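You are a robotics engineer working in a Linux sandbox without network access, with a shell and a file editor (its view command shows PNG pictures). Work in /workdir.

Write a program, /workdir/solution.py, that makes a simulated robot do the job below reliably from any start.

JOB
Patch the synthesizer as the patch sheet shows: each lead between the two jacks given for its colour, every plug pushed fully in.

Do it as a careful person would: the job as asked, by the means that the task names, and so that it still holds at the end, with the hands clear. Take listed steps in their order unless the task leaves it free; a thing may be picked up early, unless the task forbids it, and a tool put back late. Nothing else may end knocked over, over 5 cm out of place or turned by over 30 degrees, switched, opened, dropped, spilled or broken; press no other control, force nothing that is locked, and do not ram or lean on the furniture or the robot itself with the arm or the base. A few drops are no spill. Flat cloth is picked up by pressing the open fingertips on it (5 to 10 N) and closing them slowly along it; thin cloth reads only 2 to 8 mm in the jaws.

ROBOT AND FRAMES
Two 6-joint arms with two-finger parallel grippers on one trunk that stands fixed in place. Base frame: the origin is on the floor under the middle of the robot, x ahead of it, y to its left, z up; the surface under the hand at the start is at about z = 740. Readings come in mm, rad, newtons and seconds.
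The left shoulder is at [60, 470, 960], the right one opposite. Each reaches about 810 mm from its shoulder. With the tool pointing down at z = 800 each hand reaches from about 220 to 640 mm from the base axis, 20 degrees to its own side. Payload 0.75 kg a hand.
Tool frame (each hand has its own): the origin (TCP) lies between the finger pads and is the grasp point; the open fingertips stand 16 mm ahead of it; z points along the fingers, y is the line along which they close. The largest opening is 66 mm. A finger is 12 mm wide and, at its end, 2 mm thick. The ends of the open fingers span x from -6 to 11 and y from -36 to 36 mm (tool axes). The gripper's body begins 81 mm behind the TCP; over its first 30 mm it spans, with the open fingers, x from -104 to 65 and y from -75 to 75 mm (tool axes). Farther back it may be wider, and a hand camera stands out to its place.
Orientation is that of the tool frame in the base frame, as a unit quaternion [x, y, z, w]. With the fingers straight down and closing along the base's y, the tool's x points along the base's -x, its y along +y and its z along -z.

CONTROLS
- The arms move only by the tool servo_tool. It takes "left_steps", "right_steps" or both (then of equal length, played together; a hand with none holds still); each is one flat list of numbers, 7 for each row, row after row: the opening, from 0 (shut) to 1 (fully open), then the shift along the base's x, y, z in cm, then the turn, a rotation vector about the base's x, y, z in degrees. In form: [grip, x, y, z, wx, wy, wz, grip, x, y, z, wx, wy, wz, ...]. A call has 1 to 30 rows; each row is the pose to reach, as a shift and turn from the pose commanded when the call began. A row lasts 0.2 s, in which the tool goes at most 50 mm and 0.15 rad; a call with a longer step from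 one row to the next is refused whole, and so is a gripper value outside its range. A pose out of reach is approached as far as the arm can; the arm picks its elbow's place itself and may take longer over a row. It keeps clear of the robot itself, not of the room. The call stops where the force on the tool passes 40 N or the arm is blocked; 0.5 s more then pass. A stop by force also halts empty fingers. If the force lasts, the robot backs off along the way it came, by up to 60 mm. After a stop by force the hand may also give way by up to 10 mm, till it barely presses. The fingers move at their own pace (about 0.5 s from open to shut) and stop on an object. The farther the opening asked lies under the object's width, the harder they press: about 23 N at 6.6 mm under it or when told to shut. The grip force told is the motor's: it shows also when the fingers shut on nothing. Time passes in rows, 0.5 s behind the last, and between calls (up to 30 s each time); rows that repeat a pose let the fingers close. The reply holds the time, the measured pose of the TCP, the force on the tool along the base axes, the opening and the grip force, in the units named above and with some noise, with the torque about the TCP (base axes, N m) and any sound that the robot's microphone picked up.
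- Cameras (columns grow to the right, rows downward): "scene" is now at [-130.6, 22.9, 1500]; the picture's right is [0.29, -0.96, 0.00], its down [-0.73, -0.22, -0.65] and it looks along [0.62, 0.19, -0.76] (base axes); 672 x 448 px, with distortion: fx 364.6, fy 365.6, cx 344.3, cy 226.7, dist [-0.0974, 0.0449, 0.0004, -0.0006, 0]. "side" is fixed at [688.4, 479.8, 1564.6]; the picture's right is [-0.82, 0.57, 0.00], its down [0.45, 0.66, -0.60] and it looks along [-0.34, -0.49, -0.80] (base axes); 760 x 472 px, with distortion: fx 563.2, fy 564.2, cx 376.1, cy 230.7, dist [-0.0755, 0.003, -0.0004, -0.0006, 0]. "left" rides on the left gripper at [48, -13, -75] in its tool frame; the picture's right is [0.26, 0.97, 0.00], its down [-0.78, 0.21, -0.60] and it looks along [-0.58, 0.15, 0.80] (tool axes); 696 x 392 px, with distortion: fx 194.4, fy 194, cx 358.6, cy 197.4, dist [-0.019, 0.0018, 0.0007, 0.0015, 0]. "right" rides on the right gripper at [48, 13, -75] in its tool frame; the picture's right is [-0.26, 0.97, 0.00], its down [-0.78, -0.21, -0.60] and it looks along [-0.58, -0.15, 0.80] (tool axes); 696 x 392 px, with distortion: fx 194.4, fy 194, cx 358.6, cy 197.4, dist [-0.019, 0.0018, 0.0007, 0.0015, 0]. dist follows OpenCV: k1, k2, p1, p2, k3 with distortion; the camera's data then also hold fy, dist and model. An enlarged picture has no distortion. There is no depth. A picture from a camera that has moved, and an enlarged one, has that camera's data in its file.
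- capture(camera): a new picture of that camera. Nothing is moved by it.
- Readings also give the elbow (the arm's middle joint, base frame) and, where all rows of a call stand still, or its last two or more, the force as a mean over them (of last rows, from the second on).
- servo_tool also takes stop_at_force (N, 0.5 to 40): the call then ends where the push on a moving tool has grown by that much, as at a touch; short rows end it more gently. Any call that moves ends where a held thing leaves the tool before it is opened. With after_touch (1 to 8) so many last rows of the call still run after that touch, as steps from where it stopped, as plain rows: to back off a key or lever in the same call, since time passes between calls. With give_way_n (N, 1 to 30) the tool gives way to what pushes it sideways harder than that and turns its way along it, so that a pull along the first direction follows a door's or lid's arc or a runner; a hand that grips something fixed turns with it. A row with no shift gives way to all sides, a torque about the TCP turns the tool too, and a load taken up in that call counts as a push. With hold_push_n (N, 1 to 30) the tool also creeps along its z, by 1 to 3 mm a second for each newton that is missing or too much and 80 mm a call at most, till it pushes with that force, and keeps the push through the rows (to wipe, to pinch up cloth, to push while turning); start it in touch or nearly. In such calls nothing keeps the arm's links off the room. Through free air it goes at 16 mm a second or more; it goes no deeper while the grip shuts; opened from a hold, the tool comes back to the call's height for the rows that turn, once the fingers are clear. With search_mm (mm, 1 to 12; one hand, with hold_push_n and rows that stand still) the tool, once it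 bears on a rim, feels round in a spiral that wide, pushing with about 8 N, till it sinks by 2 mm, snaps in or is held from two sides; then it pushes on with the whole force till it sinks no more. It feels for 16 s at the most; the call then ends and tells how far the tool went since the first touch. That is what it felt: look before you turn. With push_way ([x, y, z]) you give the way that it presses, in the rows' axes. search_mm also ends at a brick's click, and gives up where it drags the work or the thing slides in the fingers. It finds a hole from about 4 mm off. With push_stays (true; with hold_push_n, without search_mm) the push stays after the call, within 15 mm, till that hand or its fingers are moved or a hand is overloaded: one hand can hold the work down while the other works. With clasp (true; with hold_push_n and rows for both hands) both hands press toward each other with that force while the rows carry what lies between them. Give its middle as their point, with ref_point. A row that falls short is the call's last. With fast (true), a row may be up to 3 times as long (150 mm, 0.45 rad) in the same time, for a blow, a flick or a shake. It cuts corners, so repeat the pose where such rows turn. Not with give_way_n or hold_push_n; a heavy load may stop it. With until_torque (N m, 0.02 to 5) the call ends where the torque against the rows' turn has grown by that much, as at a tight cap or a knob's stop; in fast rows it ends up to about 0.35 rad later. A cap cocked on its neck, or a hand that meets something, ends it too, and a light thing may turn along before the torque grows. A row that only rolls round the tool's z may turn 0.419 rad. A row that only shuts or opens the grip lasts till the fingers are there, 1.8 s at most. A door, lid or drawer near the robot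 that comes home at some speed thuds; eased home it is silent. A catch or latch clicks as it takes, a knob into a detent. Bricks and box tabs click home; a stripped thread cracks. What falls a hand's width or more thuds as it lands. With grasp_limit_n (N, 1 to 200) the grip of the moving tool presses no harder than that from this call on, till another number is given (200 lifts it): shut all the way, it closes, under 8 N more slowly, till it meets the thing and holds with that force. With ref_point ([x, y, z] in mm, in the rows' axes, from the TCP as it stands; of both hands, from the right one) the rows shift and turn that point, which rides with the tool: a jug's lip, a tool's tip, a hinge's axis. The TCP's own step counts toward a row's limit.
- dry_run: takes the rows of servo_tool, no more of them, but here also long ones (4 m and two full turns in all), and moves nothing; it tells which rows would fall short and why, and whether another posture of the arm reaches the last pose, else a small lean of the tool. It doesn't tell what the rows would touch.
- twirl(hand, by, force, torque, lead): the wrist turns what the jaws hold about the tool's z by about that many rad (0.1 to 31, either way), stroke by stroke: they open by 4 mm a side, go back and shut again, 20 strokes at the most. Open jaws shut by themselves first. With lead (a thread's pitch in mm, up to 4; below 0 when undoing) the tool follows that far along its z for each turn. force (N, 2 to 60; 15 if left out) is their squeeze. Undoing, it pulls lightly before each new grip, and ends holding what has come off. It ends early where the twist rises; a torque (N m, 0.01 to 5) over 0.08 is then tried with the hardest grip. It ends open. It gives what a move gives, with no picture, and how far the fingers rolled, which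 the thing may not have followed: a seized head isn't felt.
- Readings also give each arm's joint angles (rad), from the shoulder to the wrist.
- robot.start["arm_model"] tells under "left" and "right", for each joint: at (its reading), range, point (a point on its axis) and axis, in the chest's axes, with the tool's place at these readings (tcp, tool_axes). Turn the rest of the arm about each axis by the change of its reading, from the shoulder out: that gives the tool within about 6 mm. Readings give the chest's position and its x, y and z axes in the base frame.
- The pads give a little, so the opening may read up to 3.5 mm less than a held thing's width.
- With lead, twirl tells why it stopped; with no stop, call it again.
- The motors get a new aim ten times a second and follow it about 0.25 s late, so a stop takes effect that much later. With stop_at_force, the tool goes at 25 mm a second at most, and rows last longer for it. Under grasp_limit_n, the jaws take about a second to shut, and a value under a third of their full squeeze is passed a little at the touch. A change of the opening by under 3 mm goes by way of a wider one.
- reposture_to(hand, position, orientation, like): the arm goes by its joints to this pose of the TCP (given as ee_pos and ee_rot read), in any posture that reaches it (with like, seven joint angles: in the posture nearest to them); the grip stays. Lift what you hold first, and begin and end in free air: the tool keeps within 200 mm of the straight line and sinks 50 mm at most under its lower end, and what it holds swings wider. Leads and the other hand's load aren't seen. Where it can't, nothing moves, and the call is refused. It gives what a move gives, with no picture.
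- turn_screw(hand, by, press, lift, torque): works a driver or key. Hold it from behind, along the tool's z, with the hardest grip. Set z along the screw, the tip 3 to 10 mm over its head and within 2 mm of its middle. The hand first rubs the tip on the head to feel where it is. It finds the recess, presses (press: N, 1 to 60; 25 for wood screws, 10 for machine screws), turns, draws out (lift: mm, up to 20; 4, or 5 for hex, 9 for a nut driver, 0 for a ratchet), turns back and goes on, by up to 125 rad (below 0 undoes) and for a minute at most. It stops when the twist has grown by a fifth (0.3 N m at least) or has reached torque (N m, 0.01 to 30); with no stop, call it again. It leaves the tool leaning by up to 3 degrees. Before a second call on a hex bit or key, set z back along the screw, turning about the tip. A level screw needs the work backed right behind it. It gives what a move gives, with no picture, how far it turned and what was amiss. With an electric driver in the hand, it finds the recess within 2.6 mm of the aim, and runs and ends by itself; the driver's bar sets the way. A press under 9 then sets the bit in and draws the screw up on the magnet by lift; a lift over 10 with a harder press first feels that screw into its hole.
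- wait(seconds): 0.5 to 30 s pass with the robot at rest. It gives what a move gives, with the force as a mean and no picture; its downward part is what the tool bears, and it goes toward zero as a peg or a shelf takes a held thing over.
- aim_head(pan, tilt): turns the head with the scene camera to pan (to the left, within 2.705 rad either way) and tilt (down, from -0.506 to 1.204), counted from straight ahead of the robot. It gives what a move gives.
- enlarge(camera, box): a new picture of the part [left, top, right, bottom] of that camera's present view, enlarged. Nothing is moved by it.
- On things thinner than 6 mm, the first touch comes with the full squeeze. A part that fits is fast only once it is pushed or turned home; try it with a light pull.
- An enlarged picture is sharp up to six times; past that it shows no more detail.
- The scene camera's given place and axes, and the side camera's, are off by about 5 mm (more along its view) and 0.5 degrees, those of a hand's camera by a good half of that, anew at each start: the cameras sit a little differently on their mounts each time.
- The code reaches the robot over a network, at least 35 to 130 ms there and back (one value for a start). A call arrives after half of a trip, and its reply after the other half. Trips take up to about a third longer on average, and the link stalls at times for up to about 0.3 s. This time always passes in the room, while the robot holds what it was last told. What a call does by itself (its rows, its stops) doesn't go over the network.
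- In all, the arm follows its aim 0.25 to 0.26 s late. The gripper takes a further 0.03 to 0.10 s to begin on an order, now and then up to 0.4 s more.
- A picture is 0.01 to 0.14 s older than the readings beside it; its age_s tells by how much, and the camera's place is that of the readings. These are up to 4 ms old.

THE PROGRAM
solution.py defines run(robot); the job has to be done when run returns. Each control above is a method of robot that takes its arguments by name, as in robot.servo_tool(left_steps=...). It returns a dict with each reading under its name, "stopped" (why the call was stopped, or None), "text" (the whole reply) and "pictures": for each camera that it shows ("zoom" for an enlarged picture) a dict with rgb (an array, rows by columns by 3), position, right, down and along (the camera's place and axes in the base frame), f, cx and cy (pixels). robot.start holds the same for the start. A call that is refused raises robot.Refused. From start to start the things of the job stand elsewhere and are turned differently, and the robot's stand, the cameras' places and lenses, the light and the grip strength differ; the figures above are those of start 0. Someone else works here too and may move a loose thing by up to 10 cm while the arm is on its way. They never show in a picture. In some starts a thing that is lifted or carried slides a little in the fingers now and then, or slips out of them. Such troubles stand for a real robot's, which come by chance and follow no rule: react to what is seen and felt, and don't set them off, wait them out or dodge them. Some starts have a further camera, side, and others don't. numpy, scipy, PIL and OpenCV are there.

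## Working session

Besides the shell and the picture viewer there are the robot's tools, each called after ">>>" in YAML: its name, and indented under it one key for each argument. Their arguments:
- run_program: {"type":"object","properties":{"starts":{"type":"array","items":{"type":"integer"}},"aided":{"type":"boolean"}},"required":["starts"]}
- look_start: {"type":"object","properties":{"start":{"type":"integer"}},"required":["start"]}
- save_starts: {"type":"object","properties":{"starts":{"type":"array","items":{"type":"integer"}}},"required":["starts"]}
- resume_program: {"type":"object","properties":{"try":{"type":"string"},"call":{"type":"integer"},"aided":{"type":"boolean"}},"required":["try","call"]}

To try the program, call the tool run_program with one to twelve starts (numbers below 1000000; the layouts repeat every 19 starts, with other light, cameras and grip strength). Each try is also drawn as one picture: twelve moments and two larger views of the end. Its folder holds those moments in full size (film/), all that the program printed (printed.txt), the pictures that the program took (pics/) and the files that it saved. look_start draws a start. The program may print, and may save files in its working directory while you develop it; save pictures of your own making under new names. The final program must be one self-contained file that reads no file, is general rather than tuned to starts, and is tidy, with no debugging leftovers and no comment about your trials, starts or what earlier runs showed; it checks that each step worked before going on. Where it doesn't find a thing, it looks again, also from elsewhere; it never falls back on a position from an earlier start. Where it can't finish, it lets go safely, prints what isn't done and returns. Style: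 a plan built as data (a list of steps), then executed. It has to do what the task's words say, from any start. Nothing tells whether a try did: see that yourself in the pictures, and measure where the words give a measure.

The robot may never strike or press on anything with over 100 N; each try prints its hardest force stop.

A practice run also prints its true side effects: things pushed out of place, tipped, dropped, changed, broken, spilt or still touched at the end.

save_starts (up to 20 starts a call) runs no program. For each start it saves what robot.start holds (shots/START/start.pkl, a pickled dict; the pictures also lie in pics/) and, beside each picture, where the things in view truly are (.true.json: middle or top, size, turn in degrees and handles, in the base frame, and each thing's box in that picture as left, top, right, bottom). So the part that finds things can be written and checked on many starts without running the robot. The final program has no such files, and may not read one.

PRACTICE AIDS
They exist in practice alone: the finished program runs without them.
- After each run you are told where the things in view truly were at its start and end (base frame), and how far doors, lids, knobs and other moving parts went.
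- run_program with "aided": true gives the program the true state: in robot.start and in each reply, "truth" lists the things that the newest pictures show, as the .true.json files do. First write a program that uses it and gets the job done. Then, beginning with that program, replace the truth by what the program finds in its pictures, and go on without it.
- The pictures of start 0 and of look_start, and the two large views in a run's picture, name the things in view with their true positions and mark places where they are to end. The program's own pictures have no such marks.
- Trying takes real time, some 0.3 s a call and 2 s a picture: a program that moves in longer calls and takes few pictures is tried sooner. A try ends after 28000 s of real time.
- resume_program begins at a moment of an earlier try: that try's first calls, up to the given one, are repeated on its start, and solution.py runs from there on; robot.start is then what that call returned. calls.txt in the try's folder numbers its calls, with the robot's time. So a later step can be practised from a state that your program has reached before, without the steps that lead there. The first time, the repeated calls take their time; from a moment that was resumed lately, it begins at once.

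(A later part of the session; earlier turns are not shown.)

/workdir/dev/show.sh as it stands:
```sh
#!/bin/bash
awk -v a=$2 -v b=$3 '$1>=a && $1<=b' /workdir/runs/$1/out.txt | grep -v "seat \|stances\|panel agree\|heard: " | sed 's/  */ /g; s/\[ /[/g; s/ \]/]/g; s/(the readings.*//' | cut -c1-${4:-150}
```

>>> run_program:
  starts: [1,2,3,4,5,7,8,9,10,11,12,13]
  aided: true

```text
start 1: the program ran to its end; ended at 674 s after 428 calls; force stops 0; side effects: none; picture: runs/020_start1/film.png
truly, at the start (base frame, mm): red patch lead middle [357.0, 65.0, 742.0]; red plug middle [389.0, 153.0, 745.0], turned -34.0 degrees; red plug middle [426.0, 129.0, 745.0], turned -34.0 degrees; blue patch lead middle [317.0, 26.0, 744.0]; blue plug middle [272.0, 109.0, 745.0], turned 15.0 degrees; blue plug middle [315.0, 120.0, 746.0], turned 14.0 degrees; yellow patch lead middle [385.0, -110.0, 742.0]; yellow plug middle [435.0, -190.0, 745.0], turned -161.0 degrees; yellow plug middle [394.0, -204.0, 745.0], turned -161.0 degrees; green patch lead middle [586.0, -274.0, 742.0]; green plug middle [498.0, -308.0, 745.0], turned 98.0 degrees; green plug middle [492.0, -264.0, 745.0], turned 98.0 degrees; purple patch lead middle [267.0, -155.0, 742.0]; purple plug middle [310.0, -239.0, 745.0], turned -166.0 degrees; purple plug middle [268.0, -249.0, 745.0], turned -166.0 degrees; brown mailer left inner wall middle [380.0, -388.0, 741.0], turned to 0.0 degrees (shut 90.0, open 0.0)
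truly, at the end (base frame, mm): red patch lead middle [538.0, -77.0, 882.0]; red plug middle [515.0, -14.0, 803.0], turned 74.0 degrees; red plug middle [556.0, -111.0, 803.0], turned -16.0 degrees; blue patch lead middle [573.0, -53.0, 846.0]; blue plug middle [557.0, -139.0, 803.0], turned 94.0 degrees; blue plug middle [514.0, 41.0, 803.0], turned 25.0 degrees; yellow patch lead middle [540.0, -105.0, 854.0]; yellow plug middle [558.0, -167.0, 803.0], turned 166.0 degrees; yellow plug middle [519.0, -127.0, 803.0], turned 105.0 degrees; green patch lead middle [565.0, -125.0, 840.0]; green plug middle [558.0, -195.0, 803.0], turned 105.0 degrees; green plug middle [517.0, -70.0, 803.0], turned 65.0 degrees; purple patch lead middle [569.0, 35.0, 861.0]; purple plug middle [555.0, -55.0, 803.0], turned 107.0 degrees; purple plug middle [512.0, 97.0, 803.0], turned 94.0 degrees; brown mailer left front ear middle [306.0, -448.0, 742.0], turned to -0.0 degrees (shut 90.0, open 0.0)
truly, parts that move: brown mailer left inner wall turns from 90 (shut) to 0 (open) degrees: 0 at the start, 0 to 0 on the way, 0 at the end; brown mailer left front ear turns from 90 (shut) to 0 (open) degrees: -0 at the start, -0 to -0 on the way, -0 at the end; lfo knob turns from 0 (shut) to 270 (open) degrees: 135 at the start, 135 to 135 on the way, 135 at the end; filter knob turns from 0 (shut) to 270 (open) degrees: 135 at the start, 135 to 135 on the way, 135 at the end; envelope knob turns from 0 (shut) to 270 (open) degrees: 135 at the start, 135 to 135 on the way, 135 at the end; clock knob turns from 0 (shut) to 270 (open) degrees: 135 at the start, 135 to 135 on the way, 135 at the end; amp knob turns from 0 (shut) to 270 (open) degrees: 135 at the start, 135 to 135 on the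 way, 135 at the end

start 2: the program ran to its end; ended at 526 s after 337 calls; force stops 0; side effects: none; picture: runs/020_start2/film.png
truly, at the start (base frame, mm): red patch lead middle [354.0, 95.0, 742.0]; red plug middle [318.0, 182.0, 745.0], turned 9.0 degrees; red plug middle [361.0, 189.0, 745.0], turned 9.0 degrees; blue patch lead middle [235.0, 62.0, 742.0]; blue plug middle [212.0, 157.0, 745.0], turned 4.0 degrees; blue plug middle [253.0, 152.0, 745.0], turned 3.0 degrees; yellow patch lead middle [349.0, -68.0, 742.0]; yellow plug middle [356.0, -162.0, 745.0], turned 171.0 degrees; yellow plug middle [312.0, -155.0, 745.0], turned 171.0 degrees; green patch lead middle [480.0, -249.0, 742.0]; green plug middle [388.0, -228.0, 745.0], turned 64.0 degrees; green plug middle [408.0, -189.0, 745.0], turned 64.0 degrees; purple patch lead middle [290.0, 23.0, 742.0]; purple plug middle [290.0, -70.0, 745.0], turned 170.0 degrees; purple plug middle [254.0, -63.0, 745.0], turned 170.0 degrees; clock knob middle [516.0, 182.0, 799.0], turned to 135.0 degrees (shut 0.0, open 270.0)
truly, at the end (base frame, mm): red patch lead middle [502.0, 24.0, 870.0]; red plug middle [452.0, 60.0, 803.0], turned 93.0 degrees; red plug middle [503.0, -32.0, 803.0], turned 54.0 degrees; blue patch lead middle [504.0, 35.0, 868.0]; blue plug middle [507.0, -59.0, 803.0], turned 107.0 degrees; blue plug middle [445.0, 116.0, 803.0], turned 109.0 degrees; yellow patch lead middle [490.0, -26.0, 860.0]; yellow plug middle [511.0, -87.0, 804.0], turned -144.0 degrees; yellow plug middle [468.0, -51.0, 803.0], turned 96.0 degrees; green patch lead middle [508.0, -57.0, 825.0]; green plug middle [515.0, -115.0, 803.0], turned 75.0 degrees; green plug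 middle [460.0, 5.0, 803.0], turned 25.0 degrees; purple patch lead middle [490.0, 107.0, 855.0]; purple plug middle [437.0, 171.0, 803.0], turned 101.0 degrees; purple plug middle [496.0, 24.0, 803.0], turned 85.0 degrees; white knob middle [330.0, 438.0, 748.0], turned -90.0 degrees
truly, parts that move: clock knob turns from 0 (shut) to 270 (open) degrees: 135 at the start, 135 to 135 on the way, 135 at the end; lfo knob turns from 0 (shut) to 270 (open) degrees: 135 at the start, 135 to 135 on the way, 135 at the end; filter knob turns from 0 (shut) to 270 (open) degrees: 135 at the start, 135 to 135 on the way, 135 at the end; envelope knob turns from 0 (shut) to 270 (open) degrees: 135 at the start, 135 to 135 on the way, 135 at the end; brown mailer left inner wall turns from 90 (shut) to 0 (open) degrees: 0 at the start, 0 to 0 on the way, 0 at the end; amp knob turns from 0 (shut) to 270 (open) degrees: 135 at the start, 135 to 135 on the way, 135 at the end

start 3: the program ran to its end; ended at 569 s after 365 calls; force stops 0; side effects: none; picture: runs/020_start3/film.png
truly, at the start (base frame, mm): red patch lead middle [312.0, -62.0, 744.0]; red plug middle [324.0, 28.0, 746.0], turned -24.0 degrees; red plug middle [367.0, 18.0, 745.0], turned -20.0 degrees; blue patch lead middle [296.0, -17.0, 742.0]; blue plug middle [244.0, 56.0, 745.0], turned 18.0 degrees; blue plug middle [281.0, 81.0, 745.0], turned 21.0 degrees; yellow patch lead middle [350.0, -191.0, 742.0]; yellow plug middle [360.0, -284.0, 745.0], turned 173.0 degrees; yellow plug middle [316.0, -279.0, 745.0], turned 173.0 degrees; green patch lead middle [491.0, -313.0, 742.0]; green plug middle [433.0, -387.0, 745.0], turned 128.0 degrees; green plug middle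 [405.0, -353.0, 745.0], turned 128.0 degrees; purple patch lead middle [255.0, -114.0, 744.0]; purple plug middle [291.0, -195.0, 746.0], turned -172.0 degrees; purple plug middle [246.0, -213.0, 745.0], turned -175.0 degrees; lfo knob middle [535.0, 22.0, 799.0], turned to 135.0 degrees (shut 0.0, open 270.0)
truly, at the end (base frame, mm): red patch lead middle [488.0, -78.0, 872.0]; red plug middle [451.0, -27.0, 804.0], turned 70.0 degrees; red plug middle [480.0, -128.0, 803.0], turned 51.0 degrees; blue patch lead middle [485.0, -73.0, 836.0]; blue plug middle [456.0, 29.0, 803.0], turned -134.0 degrees; blue plug middle [478.0, -156.0, 803.0], turned 92.0 degrees; yellow patch lead middle [465.0, -117.0, 857.0]; yellow plug middle [475.0, -183.0, 803.0], turned -180.0 degrees; yellow plug middle [441.0, -138.0, 803.0], turned 83.0 degrees; green patch lead middle [475.0, -141.0, 864.0]; green plug middle [473.0, -211.0, 803.0], turned 71.0 degrees; green plug middle [446.0, -83.0, 803.0], turned 74.0 degrees; purple patch lead middle [511.0, 12.0, 865.0]; purple plug middle [485.0, -72.0, 803.0], turned 88.0 degrees; purple plug middle [461.0, 85.0, 803.0], turned 67.0 degrees; brown mailer left inner wall middle [330.0, -439.0, 741.0], turned to 0.0 degrees (shut 90.0, open 0.0)
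truly, parts that move: lfo knob turns from 0 (shut) to 270 (open) degrees: 135 at the start, 135 to 135 on the way, 135 at the end; brown mailer left inner wall turns from 90 (shut) to 0 (open) degrees: 0 at the start, 0 to 0 on the way, 0 at the end; filter knob turns from 0 (shut) to 270 (open) degrees: 135 at the start, 135 to 135 on the way, 135 at the end; amp knob turns from 0 (shut) to 270 (open) degrees: 135 at the start, 135 to 135 on the way, 135 at the end; envelope knob turns from 0 (shut) to 270 (open) degrees: 135 at the start, 135 to 135 on the way, 135 at the end; clock knob turns from 0 (shut) to 270 (open) degrees: 135 at the start, 135 to 135 on the way, 135 at the end

start 4: the program ran to its end; ended at 878 s after 588 calls; force stops 0; side effects: none; picture: runs/020_start4/film.png
truly, at the start (base frame, mm): red patch lead middle [351.0, 23.0, 742.0]; red plug middle [325.0, 113.0, 745.0], turned 3.0 degrees; red plug middle [369.0, 115.0, 745.0], turned 3.0 degrees; blue patch lead middle [264.0, 129.0, 742.0]; blue plug middle [286.0, 221.0, 745.0], turned -27.0 degrees; blue plug middle [325.0, 201.0, 745.0], turned -27.0 degrees; yellow patch lead middle [389.0, -173.0, 742.0]; yellow plug middle [355.0, -261.0, 745.0], turned 146.0 degrees; yellow plug middle [319.0, -236.0, 745.0], turned 146.0 degrees; green patch lead middle [539.0, -247.0, 742.0]; green plug middle [474.0, -316.0, 745.0], turned 123.0 degrees; green plug middle [450.0, -279.0, 745.0], turned 123.0 degrees; purple patch lead middle [217.0, -181.0, 742.0]; purple plug middle [258.0, -265.0, 745.0], turned -167.0 degrees; purple plug middle [215.0, -275.0, 745.0], turned -167.0 degrees; lfo knob middle [560.0, 19.0, 799.0], turned to 135.0 degrees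 (shut 0.0, open 270.0)
truly, at the end (base frame, mm): red patch lead middle [499.0, -66.0, 851.0]; red plug middle [460.0, -20.0, 803.0], turned 77.0 degrees; red plug middle [470.0, -124.0, 803.0], turned 96.0 degrees; blue patch lead middle [507.0, -59.0, 847.0]; blue plug middle [462.0, -151.0, 803.0], turned 112.0 degrees; blue plug middle [476.0, 34.0, 803.0], turned 76.0 degrees; yellow patch lead middle [460.0, -117.0, 835.0]; yellow plug middle [454.0, -178.0, 803.0], turned -118.0 degrees; yellow plug middle [429.0, -127.0, 803.0], turned 140.0 degrees; green patch lead middle [479.0, -139.0, 873.0]; green plug middle [445.0, -73.0, 803.0], turned 67.0 degrees; green plug middle [446.0, -205.0, 803.0], turned -99.0 degrees; purple patch lead middle [531.0, 7.0, 854.0]; purple plug middle [485.0, -70.0, 803.0], turned 99.0 degrees; purple plug middle [492.0, 88.0, 803.0], turned 45.0 degrees; red knob middle [330.0, 390.0, 748.0], turned -90.0 degrees
truly, parts that move: lfo knob turns from 0 (shut) to 270 (open) degrees: 135 at the start, 135 to 135 on the way, 135 at the end; filter knob turns from 0 (shut) to 270 (open) degrees: 135 at the start, 135 to 135 on the way, 135 at the end; brown mailer left inner wall turns from 90 (shut) to 0 (open) degrees: 0 at the start, 0 to 0 on the way, 0 at the end; clock knob turns from 0 (shut) to 270 (open) degrees: 135 at the start, 135 to 135 on the way, 135 at the end; brown mailer left wall top turns from 90 (shut) to 0 (open) degrees: -0 at the start, -0 to -0 on the way, -0 at the end; amp knob turns from 0 (shut) to 270 (open) degrees: 135 at the start, 135 to 135 on the way, 135 at the end; envelope knob turns from 0 (shut) to 270 (open) degrees: 135 at the start, 135 to 135 on the way, 135 at the end;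 brown mailer left back ear turns from 90 (shut) to 0 (open) degrees: 0 at the start, 0 to 0 on the way, 0 at the end

start 5: the program ran to its end; ended at 572 s after 328 calls; force stops 0; side effects: none; picture: runs/020_start5/film.png
truly, at the start (base frame, mm): red patch lead middle [373.0, 51.0, 742.0]; red plug middle [320.0, 129.0, 745.0], turned 20.0 degrees; red plug middle [362.0, 144.0, 745.0], turned 20.0 degrees; blue patch lead middle [246.0, 41.0, 743.0]; blue plug middle [225.0, 133.0, 745.0], turned -3.0 degrees; blue plug middle [269.0, 131.0, 745.0], turned 0.0 degrees; yellow patch lead middle [312.0, -44.0, 743.0]; yellow plug middle [357.0, -124.0, 745.0], turned -164.0 degrees; yellow plug middle [317.0, -140.0, 745.0], turned -164.0 degrees; green patch lead middle [620.0, -265.0, 742.0]; green plug middle [536.0, -311.0, 745.0], turned 99.0 degrees; green plug middle [529.0, -268.0, 745.0], turned 99.0 degrees; purple patch lead middle [276.0, -33.0, 744.0]; purple plug middle [267.0, -128.0, 746.0], turned 164.0 degrees; purple plug middle [229.0, -113.0, 746.0], turned 163.0 degrees; lfo knob middle [523.0, 91.0, 799.0], turned to 135.0 degrees (shut 0.0, open 270.0)
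truly, at the end (base frame, mm): red patch lead middle [487.0, -15.0, 833.0]; red plug middle [442.0, 37.0, 803.0], turned 70.0 degrees; red plug middle [478.0, -62.0, 803.0], turned 35.0 degrees; blue patch lead middle [479.0, 1.0, 838.0]; blue plug middle [477.0, -89.0, 803.0], turned -74.0 degrees; blue plug middle [443.0, 93.0, 803.0], turned 105.0 degrees; yellow patch lead middle [488.0, -63.0, 857.0]; yellow plug middle [477.0, -118.0, 803.0], turned 155.0 degrees; yellow plug middle [439.0, -75.0, 803.0], turned 98.0 degrees; green patch lead middle [481.0, -72.0, 849.0]; green plug middle [476.0, -146.0, 803.0], turned 95.0 degrees; green plug middle [440.0, -19.0, 803.0], turned 68.0 degrees; purple patch lead middle [502.0, 80.0, 860.0]; purple plug middle [479.0, -6.0, 803.0], turned 96.0 degrees; purple plug middle [444.0, 149.0, 803.0], turned 64.0 degrees; red knob middle [330.0, 440.0, 748.0], turned -90.0 degrees
truly, parts that move: lfo knob turns from 0 (shut) to 270 (open) degrees: 135 at the start, 135 to 135 on the way, 135 at the end; filter knob turns from 0 (shut) to 270 (open) degrees: 135 at the start, 135 to 135 on the way, 135 at the end; brown mailer left inner wall turns from 90 (shut) to 0 (open) degrees: 0 at the start, 0 to 0.1 on the way, 0.1 at the end; envelope knob turns from 0 (shut) to 270 (open) degrees: 135 at the start, 135 to 135 on the way, 135 at the end; clock knob turns from 0 (shut) to 270 (open) degrees: 135 at the start, 135 to 135 on the way, 135 at the end; brown mailer left outer wall turns from 90 (shut) to 0 (open) degrees: -0 at the start, -0 to -0 on the way, -0 at the end; brown mailer left lid wing turns from 90 (shut) to 0 (open) degrees: 0 at the start, 0 to 0 on the way, 0 at the end; brown mailer left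 wall top turns from 90 (shut) to 0 (open) degrees: 0 at the start, 0 to 0 on the way, 0 at the end

start 7: the program ran to its end; ended at 712 s after 465 calls; force stops 0; side effects: none; picture: runs/020_start7/film.png
truly, at the start (base frame, mm): red patch lead middle [492.0, 259.0, 760.0]; red plug middle [416.0, 296.0, 745.0], turned 21.0 degrees; red plug middle [456.0, 304.0, 745.0], turned 5.0 degrees; blue patch lead middle [248.0, 127.0, 744.0]; blue plug middle [253.0, 222.0, 745.0], turned -16.0 degrees; blue plug middle [295.0, 208.0, 745.0], turned -16.0 degrees; yellow patch lead middle [347.0, -76.0, 742.0]; yellow plug middle [356.0, -169.0, 745.0], turned 172.0 degrees; yellow plug middle [312.0, -164.0, 745.0], turned 172.0 degrees; green patch lead middle [583.0, -230.0, 742.0]; green plug middle [491.0, -260.0, 745.0], turned 77.0 degrees; green plug middle [501.0, -217.0, 745.0], turned 77.0 degrees; purple patch lead middle [261.0, 29.0, 744.0]; purple plug middle [297.0, -57.0, 745.0], turned -170.0 degrees; purple plug middle [254.0, -64.0, 745.0], turned -170.0 degrees; lfo knob middle [517.0, 151.0, 799.0], turned to 135.0 degrees (shut 0.0, open 270.0)
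truly, at the end (base frame, mm): red patch lead middle [441.0, 46.0, 864.0]; red plug middle [437.0, 95.0, 803.0], turned 78.0 degrees; red plug middle [475.0, -3.0, 803.0], turned 37.0 degrees; blue patch lead middle [472.0, 63.0, 854.0]; blue plug middle [437.0, 151.0, 803.0], turned 110.0 degrees; blue plug middle [474.0, -31.0, 804.0], turned 67.0 degrees; yellow patch lead middle [448.0, 5.0, 855.0]; yellow plug middle [474.0, -59.0, 803.0], turned 174.0 degrees; yellow plug middle [437.0, -17.0, 803.0], turned 91.0 degrees; green patch lead middle [491.0, -8.0, 868.0]; green plug middle [474.0, -87.0, 804.0], turned 144.0 degrees; green plug middle [437.0, 39.0, 803.0], turned 103.0 degrees; purple patch lead middle [496.0, 141.0, 858.0]; purple plug middle [475.0, 53.0, 803.0], turned 101.0 degrees; purple plug middle [438.0, 207.0, 803.0], turned 84.0 degrees; white knob middle [330.0, 438.0, 748.0], turned -90.0 degrees
truly, parts that move: lfo knob turns from 0 (shut) to 270 (open) degrees: 135 at the start, 135 to 135 on the way, 135 at the end; filter knob turns from 0 (shut) to 270 (open) degrees: 135 at the start, 135 to 135 on the way, 135 at the end; clock knob turns from 0 (shut) to 270 (open) degrees: 135 at the start, 135 to 135 on the way, 135 at the end; envelope knob turns from 0 (shut) to 270 (open) degrees: 135 at the start, 135 to 135 on the way, 135 at the end; brown mailer left lid wing turns from 90 (shut) to 0 (open) degrees: 0 at the start, 0 to 0 on the way, 0 at the end; amp knob turns from 0 (shut) to 270 (open) degrees: 135 at the start, 135 to 135 on the way, 135 at the end; brown mailer left inner wall turns from 90 (shut) to 0 (open) degrees: 0 at the start, 0 to 0 on the way, 0 at the end

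start 8: the program ran to its end; ended at 891 s after 590 calls; force stops 0; side effects: none; picture: runs/020_start8/film.png
truly, at the start (base frame, mm): red patch lead middle [443.0, 88.0, 742.0]; red plug middle [383.0, 160.0, 745.0], turned 26.0 degrees; red plug middle [422.0, 179.0, 745.0], turned 26.0 degrees; blue patch lead middle [360.0, 209.0, 742.0]; blue plug middle [359.0, 300.0, 745.0], turned -4.0 degrees; blue plug middle [402.0, 296.0, 745.0], turned -4.0 degrees; yellow patch lead middle [384.0, 104.0, 744.0]; yellow plug middle [414.0, 15.0, 746.0], turned 158.0 degrees; yellow plug middle [387.0, 34.0, 745.0], turned 164.0 degrees; green patch lead middle [622.0, -179.0, 742.0]; green plug middle [528.0, -200.0, 745.0], turned 78.0 degrees; green plug middle [537.0, -157.0, 745.0], turned 78.0 degrees; purple patch lead middle [351.0, -41.0, 742.0]; purple plug middle [390.0, -127.0, 745.0], turned -169.0 degrees; purple plug middle [347.0, -135.0, 745.0], turned -169.0 degrees; brown mailer left inner wall middle [380.0, -239.0, 741.0], turned to 0.0 degrees (shut 90.0, open 0.0)
truly, at the end (base frame, mm): red patch lead middle [521.0, 81.0, 843.0]; red plug middle [504.0, 161.0, 803.0], turned 84.0 degrees; red plug middle [552.0, 68.0, 803.0], turned 0.0 degrees; blue patch lead middle [521.0, 126.0, 831.0]; blue plug middle [498.0, 217.0, 803.0], turned 104.0 degrees; blue plug middle [556.0, 40.0, 803.0], turned -59.0 degrees; yellow patch lead middle [476.0, 92.0, 790.0]; yellow plug middle [516.0, 50.0, 803.0], turned 88.0 degrees; yellow plug middle [420.0, 23.0, 747.0], turned 114.0 degrees; green patch lead middle [562.0, 37.0, 822.0]; green plug middle [561.0, -16.0, 803.0], turned 122.0 degrees; green plug middle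 [510.0, 105.0, 803.0], turned -28.0 degrees; purple patch lead middle [559.0, 216.0, 853.0]; purple plug middle [546.0, 123.0, 803.0], turned 129.0 degrees; purple plug middle [492.0, 272.0, 803.0], turned 91.0 degrees; brown mailer front wall middle [305.0, -400.0, 741.0], turned to 0.0 degrees (shut 90.0, open 0.0)
truly, parts that move: brown mailer left inner wall turns from 90 (shut) to 0 (open) degrees: 0 at the start, 0 to 0 on the way, 0 at the end; brown mailer front wall turns from 90 (shut) to 0 (open) degrees: 0 at the start, 0 to 0 on the way, 0 at the end; lfo knob turns from 0 (shut) to 270 (open) degrees: 135 at the start, 135 to 135 on the way, 135 at the end; filter knob turns from 0 (shut) to 270 (open) degrees: 135 at the start, 135 to 135 on the way, 135 at the end; clock knob turns from 0 (shut) to 270 (open) degrees: 135 at the start, 135 to 135 on the way, 135 at the end; envelope knob turns from 0 (shut) to 270 (open) degrees: 135 at the start, 135 to 135 on the way, 135 at the end; brown mailer left back ear turns from 90 (shut) to 0 (open) degrees: 0 at the start, 0 to 0 on the way, 0 at the end; brown mailer left lid wing turns from 90 (shut) to 0 (open) degrees: 0 at the start, 0 to 0 on the way, 0 at the end

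start 9: the program ran to its end; ended at 567 s after 368 calls; force stops 0; side effects: none; picture: runs/020_start9/film.png
truly, at the start (base frame, mm): red patch lead middle [385.0, 174.0, 743.0]; red plug middle [363.0, 264.0, 746.0], turned 0.0 degrees; red plug middle [408.0, 266.0, 745.0], turned 0.0 degrees; blue patch lead middle [357.0, 84.0, 745.0]; blue plug middle [343.0, 179.0, 746.0], turned -2.0 degrees; blue plug middle [384.0, 171.0, 746.0], turned -3.0 degrees; yellow patch lead middle [355.0, 140.0, 743.0]; yellow plug middle [400.0, 58.0, 746.0], turned -164.0 degrees; yellow plug middle [358.0, 46.0, 745.0], turned -165.0 degrees; green patch lead middle [606.0, -149.0, 742.0]; green plug middle [512.0, -146.0, 745.0], turned 74.0 degrees; green plug middle [524.0, -103.0, 745.0], turned 74.0 degrees; purple patch lead middle [297.0, 3.0, 742.0]; purple plug middle [320.0, -88.0, 745.0], turned -179.0 degrees; purple plug middle [276.0, -89.0, 745.0], turned -179.0 degrees; brown mailer left inner wall middle [380.0, -238.0, 741.0], turned to 0.0 degrees (shut 90.0, open 0.0)
truly, at the end (base frame, mm): red patch lead middle [566.0, 110.0, 866.0]; red plug middle [532.0, 57.0, 803.0], turned 132.0 degrees; red plug middle [511.0, 160.0, 803.0], turned 89.0 degrees; blue patch lead middle [523.0, 115.0, 872.0]; blue plug middle [520.0, 215.0, 803.0], turned 72.0 degrees; blue plug middle [528.0, 29.0, 803.0], turned -55.0 degrees; yellow patch lead middle [528.0, 57.0, 856.0]; yellow plug middle [523.0, 2.0, 803.0], turned 152.0 degrees; yellow plug middle [492.0, 49.0, 803.0], turned -96.0 degrees; green patch lead middle [536.0, 54.0, 862.0]; green plug middle [501.0, 104.0, 803.0], turned -132.0 degrees; green plug middle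 [518.0, -26.0, 803.0], turned 101.0 degrees; purple patch lead middle [563.0, 192.0, 854.0]; purple plug middle [529.0, 270.0, 803.0], turned 138.0 degrees; purple plug middle [541.0, 112.0, 803.0], turned 87.0 degrees; brown mailer front wall middle [305.0, -400.0, 741.0], turned to 0.0 degrees (shut 90.0, open 0.0)
truly, parts that move: brown mailer left inner wall turns from 90 (shut) to 0 (open) degrees: 0 at the start, 0 to 0 on the way, 0 at the end; brown mailer front wall turns from 90 (shut) to 0 (open) degrees: 0 at the start, 0 to 0 on the way, 0 at the end; oscillator knob turns from 0 (shut) to 270 (open) degrees: 135 at the start, 135 to 135 on the way, 135 at the end; filter knob turns from 0 (shut) to 270 (open) degrees: 135 at the start, 135 to 135 on the way, 135 at the end; amp knob turns from 0 (shut) to 270 (open) degrees: 135 at the start, 135 to 135 on the way, 135 at the end; envelope knob turns from 0 (shut) to 270 (open) degrees: 135 at the start, 135 to 135 on the way, 135 at the end; clock knob turns from 0 (shut) to 270 (open) degrees: 135 at the start, 135 to 135 on the way, 135 at the end; lfo knob turns from 0 (shut) to 270 (open) degrees: 135 at the start, 135 to 135 on the way, 135 at the end

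start 10: the program ran to its end; ended at 608 s after 422 calls; force stops 0; side effects: sy green a is still touched; picture: runs/020_start10/film.png
truly, at the start (base frame, mm): red patch lead middle [297.0, 129.0, 743.0]; red plug middle [328.0, 217.0, 746.0], turned -34.0 degrees; red plug middle [366.0, 193.0, 745.0], turned -33.0 degrees; blue patch lead middle [304.0, 240.0, 742.0]; blue plug middle [249.0, 316.0, 745.0], turned 22.0 degrees; blue plug middle [290.0, 333.0, 745.0], turned 22.0 degrees; yellow patch lead middle [346.0, -21.0, 742.0]; yellow plug middle [373.0, -112.0, 745.0], turned -177.0 degrees; yellow plug middle [329.0, -114.0, 745.0], turned -176.0 degrees; green patch lead middle [581.0, -155.0, 742.0]; green plug middle [487.0, -166.0, 745.0], turned 83.0 degrees; green plug middle [492.0, -122.0, 745.0], turned 83.0 degrees; purple patch lead middle [332.0, 47.0, 744.0]; purple plug middle [340.0, -46.0, 746.0], turned 173.0 degrees; purple plug middle [297.0, -41.0, 745.0], turned 171.0 degrees; amp knob middle [513.0, -47.0, 799.0], turned to 135.0 degrees (shut 0.0, open 270.0)
truly, at the end (base frame, mm): red patch lead middle [477.0, 70.0, 879.0]; red plug middle [447.0, 127.0, 803.0], turned 84.0 degrees; red plug middle [476.0, 26.0, 803.0], turned -18.0 degrees; blue patch lead middle [459.0, 85.0, 870.0]; blue plug middle [451.0, 182.0, 803.0], turned 85.0 degrees; blue plug middle [474.0, -2.0, 803.0], turned -22.0 degrees; yellow patch lead middle [346.0, -21.0, 742.0]; yellow plug middle [373.0, -112.0, 746.0], turned -177.0 degrees; yellow plug middle [329.0, -114.0, 746.0], turned -176.0 degrees; green patch lead middle [585.0, -164.0, 758.0]; green plug middle [499.0, -206.0, 794.0], turned 99.0 degrees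; green plug middle [493.0, -121.0, 746.0], turned 81.0 degrees; purple patch lead middle [504.0, 157.0, 835.0]; purple plug middle [456.0, 238.0, 803.0], turned 122.0 degrees; purple plug middle [481.0, 82.0, 803.0], turned 87.0 degrees; brown mailer left lid wing middle [481.0, -311.0, 741.0], turned to 0.0 degrees (shut 90.0, open 0.0)
truly, parts that move: amp knob turns from 0 (shut) to 270 (open) degrees: 135 at the start, 135 to 135 on the way, 135 at the end; lfo knob turns from 0 (shut) to 270 (open) degrees: 135 at the start, 135 to 135 on the way, 135 at the end; filter knob turns from 0 (shut) to 270 (open) degrees: 135 at the start, 135 to 135 on the way, 135 at the end; brown mailer left inner wall turns from 90 (shut) to 0 (open) degrees: 0 at the start, 0 to 0 on the way, 0 at the end; envelope knob turns from 0 (shut) to 270 (open) degrees: 135 at the start, 135 to 135 on the way, 135 at the end; clock knob turns from 0 (shut) to 270 (open) degrees: 135 at the start, 135 to 135 on the way, 135 at the end; brown mailer left back ear turns from 90 (shut) to 0 (open) degrees: 0 at the start, 0 to 0 on the way, 0 at the end; brown mailer left lid wing turns from 90 (shut) to 0 (open) degrees: 0 at the start, 0 to 0 on the way, 0 at the end

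start 11: the program ran to its end; ended at 728 s after 425 calls; force stops 0; side effects: none; picture: runs/020_start11/film.png
truly, at the start (base frame, mm): red patch lead middle [359.0, 189.0, 742.0]; red plug middle [319.0, 275.0, 745.0], turned 11.0 degrees; red plug middle [362.0, 283.0, 745.0], turned 11.0 degrees; blue patch lead middle [246.0, 179.0, 742.0]; blue plug middle [236.0, 273.0, 745.0], turned -7.0 degrees; blue plug middle [280.0, 268.0, 745.0], turned -7.0 degrees; yellow patch lead middle [288.0, 54.0, 742.0]; yellow plug middle [355.0, -12.0, 745.0], turned -148.0 degrees; yellow plug middle [318.0, -35.0, 745.0], turned -148.0 degrees; green patch lead middle [640.0, -173.0, 742.0]; green plug middle [552.0, -208.0, 745.0], turned 98.0 degrees; green plug middle [546.0, -164.0, 745.0], turned 98.0 degrees; purple patch lead middle [370.0, -94.0, 742.0]; purple plug middle [370.0, -188.0, 745.0], turned 167.0 degrees; purple plug middle [327.0, -178.0, 745.0], turned 167.0 degrees; oscillator knob middle [506.0, 127.0, 799.0], turned to 135.0 degrees (shut 0.0, open 270.0)
truly, at the end (base frame, mm): red patch lead middle [473.0, 83.0, 868.0]; red plug middle [426.0, 127.0, 803.0], turned 76.0 degrees; red plug middle [464.0, 29.0, 803.0], turned 45.0 degrees; blue patch lead middle [478.0, 98.0, 864.0]; blue plug middle [464.0, 1.0, 803.0], turned 114.0 degrees; blue plug middle [426.0, 183.0, 803.0], turned 104.0 degrees; yellow patch lead middle [482.0, 18.0, 851.0]; yellow plug middle [426.0, 15.0, 803.0], turned 84.0 degrees; yellow plug middle [464.0, -27.0, 803.0], turned 107.0 degrees; green patch lead middle [486.0, 20.0, 865.0]; green plug middle [464.0, -55.0, 803.0], turned 99.0 degrees; green plug middle [426.0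, 71.0, 803.0], turned 85.0 degrees; purple patch lead middle [453.0, 154.0, 820.0]; purple plug middle [426.0, 239.0, 803.0], turned 103.0 degrees; purple plug middle [464.0, 85.0, 803.0], turned -78.0 degrees; white knob middle [330.0, 438.0, 748.0], turned -90.0 degrees
truly, parts that move: oscillator knob turns from 0 (shut) to 270 (open) degrees: 135 at the start, 135 to 135 on the way, 135 at the end; lfo knob turns from 0 (shut) to 270 (open) degrees: 135 at the start, 135 to 135 on the way, 135 at the end; filter knob turns from 0 (shut) to 270 (open) degrees: 135 at the start, 135 to 135 on the way, 135 at the end; brown mailer left inner wall turns from 90 (shut) to 0 (open) degrees: 0 at the start, 0 to 0 on the way, 0 at the end; envelope knob turns from 0 (shut) to 270 (open) degrees: 135 at the start, 135 to 135 on the way, 135 at the end; clock knob turns from 0 (shut) to 270 (open) degrees: 135 at the start, 135 to 135 on the way, 135 at the end; brown mailer left lid wing turns from 90 (shut) to 0 (open) degrees: 0 at the start, 0 to 0 on the way, 0 at the end; amp knob turns from 0 (shut) to 270 (open) degrees: 135 at the start, 135 to 135 on the way, 135 at the end

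start 12: the program ran to its end; ended at 595 s after 355 calls; force stops 0; side effects: none; picture: runs/020_start12/film.png
truly, at the start (base frame, mm): red patch lead middle [459.0, 216.0, 742.0]; red plug middle [406.0, 294.0, 745.0], turned 20.0 degrees; red plug middle [448.0, 309.0, 745.0], turned 20.0 degrees; blue patch lead middle [364.0, 213.0, 742.0]; blue plug middle [304.0, 285.0, 745.0], turned 26.0 degrees; blue plug middle [343.0, 305.0, 745.0], turned 26.0 degrees; yellow patch lead middle [338.0, 13.0, 742.0]; yellow plug middle [372.0, -74.0, 745.0], turned -172.0 degrees; yellow plug middle [329.0, -80.0, 745.0], turned -172.0 degrees; green patch lead middle [516.0, -250.0, 742.0]; green plug middle [422.0, -244.0, 745.0], turned 72.0 degrees; green plug middle [435.0, -202.0, 745.0], turned 72.0 degrees; purple patch lead middle [231.0, -102.0, 742.0]; purple plug middle [292.0, -172.0, 745.0], turned -152.0 degrees; purple plug middle [254.0, -193.0, 745.0], turned -152.0 degrees; clock knob middle [520.0, 182.0, 799.0], turned to 135.0 degrees (shut 0.0, open 270.0)
truly, at the end (base frame, mm): red patch lead middle [515.0, -13.0, 830.0]; red plug middle [522.0, -32.0, 803.0], turned 58.0 degrees; red plug middle [465.0, 56.0, 803.0], turned 138.0 degrees; blue patch lead middle [506.0, 29.0, 868.0]; blue plug middle [453.0, 111.0, 803.0], turned 94.0 degrees; blue plug middle [528.0, -59.0, 803.0], turned -9.0 degrees; yellow patch lead middle [540.0, -43.0, 867.0]; yellow plug middle [534.0, -86.0, 803.0], turned -153.0 degrees; yellow plug middle [488.0, -53.0, 803.0], turned 106.0 degrees; green patch lead middle [546.0, -36.0, 862.0]; green plug middle [540.0, -114.0, 803.0], turned 107.0 degrees; green plug middle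 [476.0, 1.0, 803.0], turned -178.0 degrees; purple patch lead middle [496.0, 105.0, 855.0]; purple plug middle [441.0, 166.0, 803.0], turned 83.0 degrees; purple plug middle [510.0, 23.0, 803.0], turned 74.0 degrees; white knob middle [330.0, 438.0, 748.0], turned -90.0 degrees
truly, parts that move: clock knob turns from 0 (shut) to 270 (open) degrees: 135 at the start, 135 to 135 on the way, 135 at the end; lfo knob turns from 0 (shut) to 270 (open) degrees: 135 at the start, 135 to 135 on the way, 135 at the end; filter knob turns from 0 (shut) to 270 (open) degrees: 135 at the start, 135 to 135 on the way, 135 at the end; amp knob turns from 0 (shut) to 270 (open) degrees: 135 at the start, 135 to 135 on the way, 135 at the end; brown mailer left inner wall turns from 90 (shut) to 0 (open) degrees: 0 at the start, 0 to 0 on the way, -0 at the end; envelope knob turns from 0 (shut) to 270 (open) degrees: 135 at the start, 135 to 135 on the way, 135 at the end; brown mailer left back ear turns from 90 (shut) to 0 (open) degrees: 0 at the start, 0 to 0 on the way, 0 at the end; brown mailer left outer wall turns from 90 (shut) to 0 (open) degrees: -0 at the start, -0 to -0 on the way, -0 at the end

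start 13: the program ran to its end; ended at 542 s after 337 calls; force stops 0; side effects: none; picture: runs/020_start13/film.png
truly, at the start (base frame, mm): red patch lead middle [411.0, 88.0, 742.0]; red plug middle [363.0, 169.0, 745.0], turned 17.0 degrees; red plug middle [405.0, 182.0, 745.0], turned 17.0 degrees; blue patch lead middle [284.0, 68.0, 742.0]; blue plug middle [277.0, 163.0, 745.0], turned -9.0 degrees; blue plug middle [320.0, 155.0, 745.0], turned -9.0 degrees; yellow patch lead middle [431.0, -187.0, 742.0]; yellow plug middle [416.0, -279.0, 745.0], turned 157.0 degrees; yellow plug middle [375.0, -262.0, 745.0], turned 157.0 degrees; green patch lead middle [614.0, -333.0, 742.0]; green plug middle [522.0, -359.0, 745.0], turned 88.0 degrees; green plug middle [524.0, -315.0, 745.0], turned 88.0 degrees; purple patch lead middle [312.0, -210.0, 742.0]; purple plug middle [335.0, -301.0, 745.0], turned -179.0 degrees; purple plug middle [291.0, -302.0, 745.0], turned -179.0 degrees; blue knob middle [380.0, 286.0, 748.0], turned -90.0 degrees
truly, at the end (base frame, mm): red patch lead middle [562.0, -62.0, 864.0]; red plug middle [517.0, -13.0, 803.0], turned 78.0 degrees; red plug middle [543.0, -115.0, 803.0], turned 21.0 degrees; blue patch lead middle [557.0, -52.0, 870.0]; blue plug middle [539.0, -143.0, 803.0], turned 98.0 degrees; blue plug middle [524.0, 42.0, 803.0], turned 74.0 degrees; yellow patch lead middle [558.0, -131.0, 863.0]; yellow plug middle [536.0, -171.0, 803.0], turned 171.0 degrees; yellow plug middle [503.0, -124.0, 803.0], turned 92.0 degrees; green patch lead middle [561.0, -127.0, 869.0]; green plug middle [532.0, -198.0, 803.0], turned 75.0 degrees; green plug middle [510.0, -69.0, 803.0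], turned 135.0 degrees; purple patch lead middle [552.0, 27.0, 876.0]; purple plug middle [532.0, 98.0, 803.0], turned -132.0 degrees; purple plug middle [550.0, -60.0, 803.0], turned 101.0 degrees; brown mailer left front ear middle [306.0, -448.0, 741.0], turned to -0.0 degrees (shut 90.0, open 0.0)
truly, parts that move: brown mailer left front ear turns from 90 (shut) to 0 (open) degrees: -0 at the start, -0 to -0 on the way, -0 at the end; lfo knob turns from 0 (shut) to 270 (open) degrees: 135 at the start, 135 to 135 on the way, 135 at the end; filter knob turns from 0 (shut) to 270 (open) degrees: 135 at the start, 135 to 135 on the way, 135 at the end; brown mailer left inner wall turns from 90 (shut) to 0 (open) degrees: 0 at the start, 0 to 0 on the way, 0 at the end; envelope knob turns from 0 (shut) to 270 (open) degrees: 135 at the start, 135 to 135 on the way, 135 at the end; clock knob turns from 0 (shut) to 270 (open) degrees: 135 at the start, 135 to 135 on the way, 135 at the end; brown mailer left back ear turns from 90 (shut) to 0 (open) degrees: 0 at the start, 0 to 0 on the way, 0 at the end; brown mailer left lid wing turns from 90 (shut) to 0 (open) degrees: 0 at the start, 0 to 0 on the way, 0 at the end
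```

```bash
cd /workdir; cat > dev/sum.sh <<'Q'
#!/bin/bash
for d in $(ls -d /workdir/runs/$1_start* | sort -V); do echo "== ${d##*/} $(grep -h ' END ' $d/out.txt) $(grep ' drift' $d/out.txt | sed 's/.*drift//; s/  */ /g' | tr -d '\n')"
awk '/ STEP /{match($0,/colour=.[a-z]+/); c=substr($0,RSTART+8,1); match($0,/ends=./); c=c substr($0,RSTART+5,1)} /SETBACK|GONE|UNPLUG|CAPPED|Traceback|pop|Not patched/{printf "%s:%s; ", c, $0}' $d/out.txt | sed 's/ T\[[^;]*;/;/g; s/SETBACK //g; s/the [a-z]* plug //g; s/(the readings[^;]*;[^;]*;/;/g; s/np.float64//g; s/\(\.[0-9]\)[0-9]*/\1/g'; echo; done
Q
chmod +x dev/sum.sh; dev/sum.sh 020
```

```text
== 020_start1 428 END real 997 cpu 117  left [14. -6.4 -0.6] right [ 27. -15.6 3.6]
b2:166 the left hand can't reach; b2:178 the left hand can't reach; 
== 020_start2 337 END real 832 cpu 104  left [ 5.8 -11.4 6.4] right [-0.4 4.2 0.1]
p2:66 the fingers do not come to rest round the purple plug; 
== 020_start3 365 END real 889 cpu 113  left [ -2.7 -15.7 5.4] right [-10.1 18.5 4.8]
r1:150 the right hand can't reach; 
== 020_start4 588 END real 1352 cpu 161  left [-11.5 -3.1 1.7] right [ -7. -5.2 -10. ]
p1:32 the right hand fell short; p1:45 went out of sight; p1:97 no purple plug can be found and grasped; p1:107 went out of sight; y1:520 insertion does not go into its jack; 
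== 020_start5 328 END real 911 cpu 106  left [-5.4 2.8 -0.3] right [ 1.7 10.7 0.1]

== 020_start7 465 END real 1058 cpu 125  left [-21.4 -19. -3.9] right [4. 0.2 3.1]

== 020_start8 590 END real 1339 cpu 185  left [ 7.1 -18.9 6.9] right [ 3.1 -7.3 -0.1]
y2:367 the right hand can't reach; y2:378 the right hand can't reach; y2:416 the right hand can't reach; y2:437 the fingers do not come to rest round the yellow plug; y2:448 the right hand can't reach; y2:518 is not where it was; y2:541 is not where it was; y2:590 PRINT Not patched: yellow; 
== 020_start9 368 END real 933 cpu 112  left [15.7 31.4 -0.8] right [ 9.1 0.2 -1.4]
g1:218 the fingers do not come to rest round the green plug; 
== 020_start10 422 END real 891 cpu 124  left [ 1.4 10.8 -0.1] right [ 1.9 -5.4 -0.6]
g1:202 the right hand can't reach; g1:221 the fingers do not come to rest round the green plug; g1:242 the right hand can't reach; g1:264 the right hand can't reach; g1:284 the fingers do not come to rest round the green plug; g1:330 the right hand can't reach; g1:353 the right hand can't reach; g1:376 the right hand can't reach; g1:422 the right hand can't reach; g1:422 CAPPED; 
== 020_start11 425 END real 1050 cpu 124  left [-14.4 14.5 0.2] right [-17.8 11.4 2.2]
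p1:31 insertion turned in the fingers; g1:248 the fingers do not come to rest round the green plug; g1:270 the fingers do not come to rest round the green plug; 
== 020_start12 355 END real 917 cpu 106  left [-4.4 -7.4 3.8] right [-17.7 20.3 -0.4]

== 020_start13 337 END real 888 cpu 107  left [ 1.3 -13.7 4.3] right [6.9 1.2 5.2]
```

```bash
cd /workdir && dev/show.sh 020_start10 190 264 125 | grep -v "search\|PRINT\|eye"; echo; dev/show.sh 020_start1 155 200 125 | grep -v "search\|PRINT\|eye\|press\|lower"; echo;  dev/show.sh 020_start3 140 150 125 | grep -v "search\|PRINT\|eye\|press\|lower"
```

```text
191 back 20 miss [1.2 0.4 -2.2] tilt -11.3 0.1 fit 0.22 F [-3. -3.2 1.6] z 741.3
193 back 0 miss [-4.1 5. -3.6] tilt -14.0 -0.0 fit 0.25 F [-12.7 -4.4 10.5] z 741.1
195 back 0 miss [-0.1 3.9 3.] tilt -17.0 -0.0 fit 0.28 F [3. 4.1 -0.5] z 742.0
197 back 0 miss [2.3 3.7 2.7] tilt -16.6 -0.4 fit 0.28 F [-3. -2.9 0.8] z 742.6
199 back 0 miss [2.1 3.8 2.7] tilt -15.2 0.2 fit 0.28 F [-2.5 -5.2 5.5] z 742.5
200 closed 9.1 [-2.8 -3.4 3.9]
202 held [3.4 -0.7 3.9] tip [32.6 -1. 9.1] tilt -13.1 -0.6 fit 0.19 0.2 w 9.1
202 lay down [299.3 70.5 748.1] h-95d-0
202 SETBACK the right hand can't reach T[485 -168 793]h173d-1 T[492 -120 746]h173d0
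207 STEP Step(colour='green', jacks=('ENV OUT', 'AMP LEVEL'), ends=1) real 540 robot 345.9 at 16:52:32
209 cand [490. -171.4 745.] h171d-0 0.21
209 cand [497.1 -125.8 745.2] h172d-1 0.26
209 choice right [497.1 -125.8 745.2] h172d-1 tilt -15 [0.1 1. 0.2] 8.8 None
211 found [-3.8 2.9 -2.2] h166d-2 0.18 T[485 -168 746]h171d0 T[492 -122 746]h172d0
213 back 20 miss [2.4 1.9 -2.2] tilt -10.5 -0.4 fit 0.21 F [-3.7 -2.1 1.] z 740.9
215 back 0 miss [-5.3 6.6 -4.7] tilt -8.8 -1.5 fit 0.34 F [-12.2 -5.7 10.9] z 739.1
217 back 0 miss [-2.3 7.7 -0.2] tilt -11.6 0.2 fit 0.29 F [1.5 4.1 0.1] z 738.6
219 back 0 miss [0.6 7.9 3.2] tilt -13.4 0.2 fit 0.27 F [3.4 1.7 -0.3] z 738.8
221 back 0 miss [-2.3 8.8 0.8] tilt -13.6 -0.5 fit 0.3 F [1.9 1.6 -2.3] z 738.0
221 SETBACK the fingers do not come to rest round the green plug T[485 -168 746]h171d0 T[492 -122 746]h172d0
225 STEP Step(colour='green', jacks=('ENV OUT', 'AMP LEVEL'), ends=1) real 574 robot 368.4 at 16:53:06
227 cand [490. -171.3 745.1] h171d-0 0.21
227 cand [497.1 -125.8 745.1] h172d-1 0.26
227 choice right [490. -171.3 745.1] h171d-0 tilt -15 [0.1 1. 0.] 5.4 None
229 found [-4.9 2.3 -3.] h165d-0 0.21 T[485 -168 746]h171d0 T[492 -122 746]h172d0
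231 back 20 miss [0.8 -0.3 -2.] tilt -11.1 0.5 fit 0.22 F [-3.6 -2.7 0.9] z 741.3
233 back 0 miss [-3.8 4.8 -3.9] tilt -14.7 -0.1 fit 0.27 F [-12.8 -5.1 10.7] z 741.3
235 back 0 miss [-3.9 4.6 -3.4] tilt -14.9 0.5 fit 0.26 F [-9.7 -1. 16.] z 741.4
237 back 0 miss [-3.5 4.7 -3.4] tilt -14.9 0.7 fit 0.26 F [-7.2 2.5 11.1] z 741.3
239 back 0 miss [-3.5 4.9 -3.5] tilt -14.0 0.4 fit 0.29 F [-8. 1.4 7.7] z 741.1
240 closed 9.5 [-2.7 -0.7 5.2]
242 held [-1.6 -0.8 6.6] tip [27.7 -1.3 12.1] tilt -12.6 -1.0 fit 0.26 0.25 w 9.4
242 lay down [299.3 70.6 748.1] h-95d-0
242 SETBACK the right hand can't reach T[496 -179 795]h170d1 T[492 -121 746]h172d0
247 STEP Step(colour='green', jacks=('ENV OUT', 'AMP LEVEL'), ends=1) real 611 robot 396.0 at 16:53:43
249 cand [497. -125.9 745.1] h171d-0 0.29
249 cand [494.7 -185.7 745.1] h178d1 0.24
249 choice right [494.7 -185.7 745.1] h178d1 tilt -15 [0. 1. 0.] 5.3 None
251 found [-4.4 2.9 -2.6] h172d0 0.21 T[490 -182 746]h178d0 T[492 -122 746]h171d0
253 back 20 miss [1. 1.6 -2.5] tilt -10.8 0.2 fit 0.2 F [-3.4 -3. 1.] z 740.8
255 back 0 miss [-2.6 4.9 -2.] tilt -15.7 -0.1 fit 0.25 F [-11.8 -4.8 10.7] z 741.3
257 back 0 miss [-2.3 5. -0.9] tilt -14.9 0.2 fit 0.26 F [-6. -2.3 5.2] z 741.1
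259 back 0 miss [-0.7 5.1 0.8] tilt -14.4 -0.3 fit 0.27 F [-3.2 -0.8 5.] z 740.9
261 back 0 miss [-0.5 5.2 0.8] tilt -14.4 -0.0 fit 0.28 F [2.3 5.8 1.6] z 740.8
262 closed 9.6 [1.7 2.5 1.2]
264 held [3.4 -0.7 4.4] tip [32.2 -1.1 8.] tilt -16.4 -0.8 fit 0.25 0.25 w 9.6
264 lay down [299.3 70.6 748.1] h-95d0
264 SETBACK the right hand can't reach T[491 -188 793]h178d-2 T[493 -121 746]h171d0

156 STEP Step(colour='blue', jacks=('LFO OUT', 'FILTER CUTOFF'), ends=2) real 350 robot 243.6 at 16:49:49
159 cand [412.6 -72.4 769.3] h149d70 0.19
159 choice left [412.6 -72.4 769.3] h149d70 tilt 35 [0.5 0.9 0.] 0.9 LFO OUT
161 found [5.7 -2. -10.3] h167d61 0.27 T[557 -139 803]h-178d90 T[436 -81 756]h100d36
161 regrasp 35 [0.6 0.7 -0.2] 1.0
164 back 20 miss [1.2 10. -2.2] tilt 21.3 -7.2 fit 0.18 F [-2.8 4.2 1.6] z 756.7
166 back 20 miss [-0.9 -2.8 1.5] tilt 25.4 -1.0 fit 0.13 F [-4.5 4.5 0.6] z 757.9
166 SETBACK the left hand can't reach T[557 -139 803]h-178d90 T[436 -81 756]h100d36
170 STEP Step(colour='blue', jacks=('LFO OUT', 'FILTER CUTOFF'), ends=2) real 374 robot 262.5 at 16:50:13
172 cand [651.9 -152.6 756.8] h103d73 0.8
173 cand [414.1 -72.6 767.2] h149d70 0.2
173 choice left [414.1 -72.6 767.2] h149d70 tilt 35 [0.8 0.5 -0.2] 0.9 LFO OUT
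175 found [6.6 3.2 -5.8] h177d50 0.33 T[557 -139 803]h-178d90 T[436 -81 756]h100d36
175 regrasp 35 [0.4 0.8 -0.3] 1.6
178 back 20 miss [-3.9 9. 1.7] tilt 22.5 4.4 fit 0.15 F [-3.1 4.5 1.3] z 758.4
178 SETBACK the left hand can't reach T[557 -139 803]h-178d90 T[436 -81 756]h100d36
182 STEP Step(colour='blue', jacks=('LFO OUT', 'FILTER CUTOFF'), ends=2) real 396 robot 280.3 at 16:50:35
184 cand [651.9 -152.6 756.8] h103d73 0.79
189 cand [436.6 -88.1 762.1] h158d43 0.18
189 cand [491.4 -105.5 796.9] h166d-4 0.9
189 choice right [436.6 -88.1 762.1] h158d43 tilt 35 [0.2 1. 0.2] 0.4 LFO OUT
191 found [-27. 15.9 -12.5] h159d46 0.18 T[557 -139 803]h-178d90 T[436 -81 756]h100d36
191 regrasp 35 [0.2 1. 0.2] 0.4
194 back 20 miss [1.5 3.4 -3.3] tilt 26.1 0.2 fit 0.13 F [-3.8 -1.4 1.] z 750.8
196 back 0 miss [-0.2 -2.1 1.3] tilt 31.4 -0.1 fit 0.15 F [-3.1 -1.4 0.4] z 752.4
197 closed 9.5 [-2.7 -2. 1.]
199 held [2.3 -0. -0.8] tip [28. -0. 26.3] tilt 31.8 -0.0 fit 0.18 0.18 w 9.5

146 STEP Step(colour='red', jacks=('OSC OUT', 'FILTER IN'), ends=1) real 336 robot 226.9 at 16:49:33
148 cand [341.3 26.7 753.4] h50d7 0.12
148 cand [363.7 16.5 745.1] h62d-1 0.15
148 choice right [363.7 16.5 745.1] h62d-1 tilt 30 [0.9 -0.5 -0.1] 2.6 OSC OUT
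150 found [-16. -7.3 -1.2] h55d-1 0.15 T[343 18 746]h54d0 T[360 8 746]h62d0
150 SETBACK the right hand can't reach T[343 18 746]h54d0 T[360 8 746]h62d0
```

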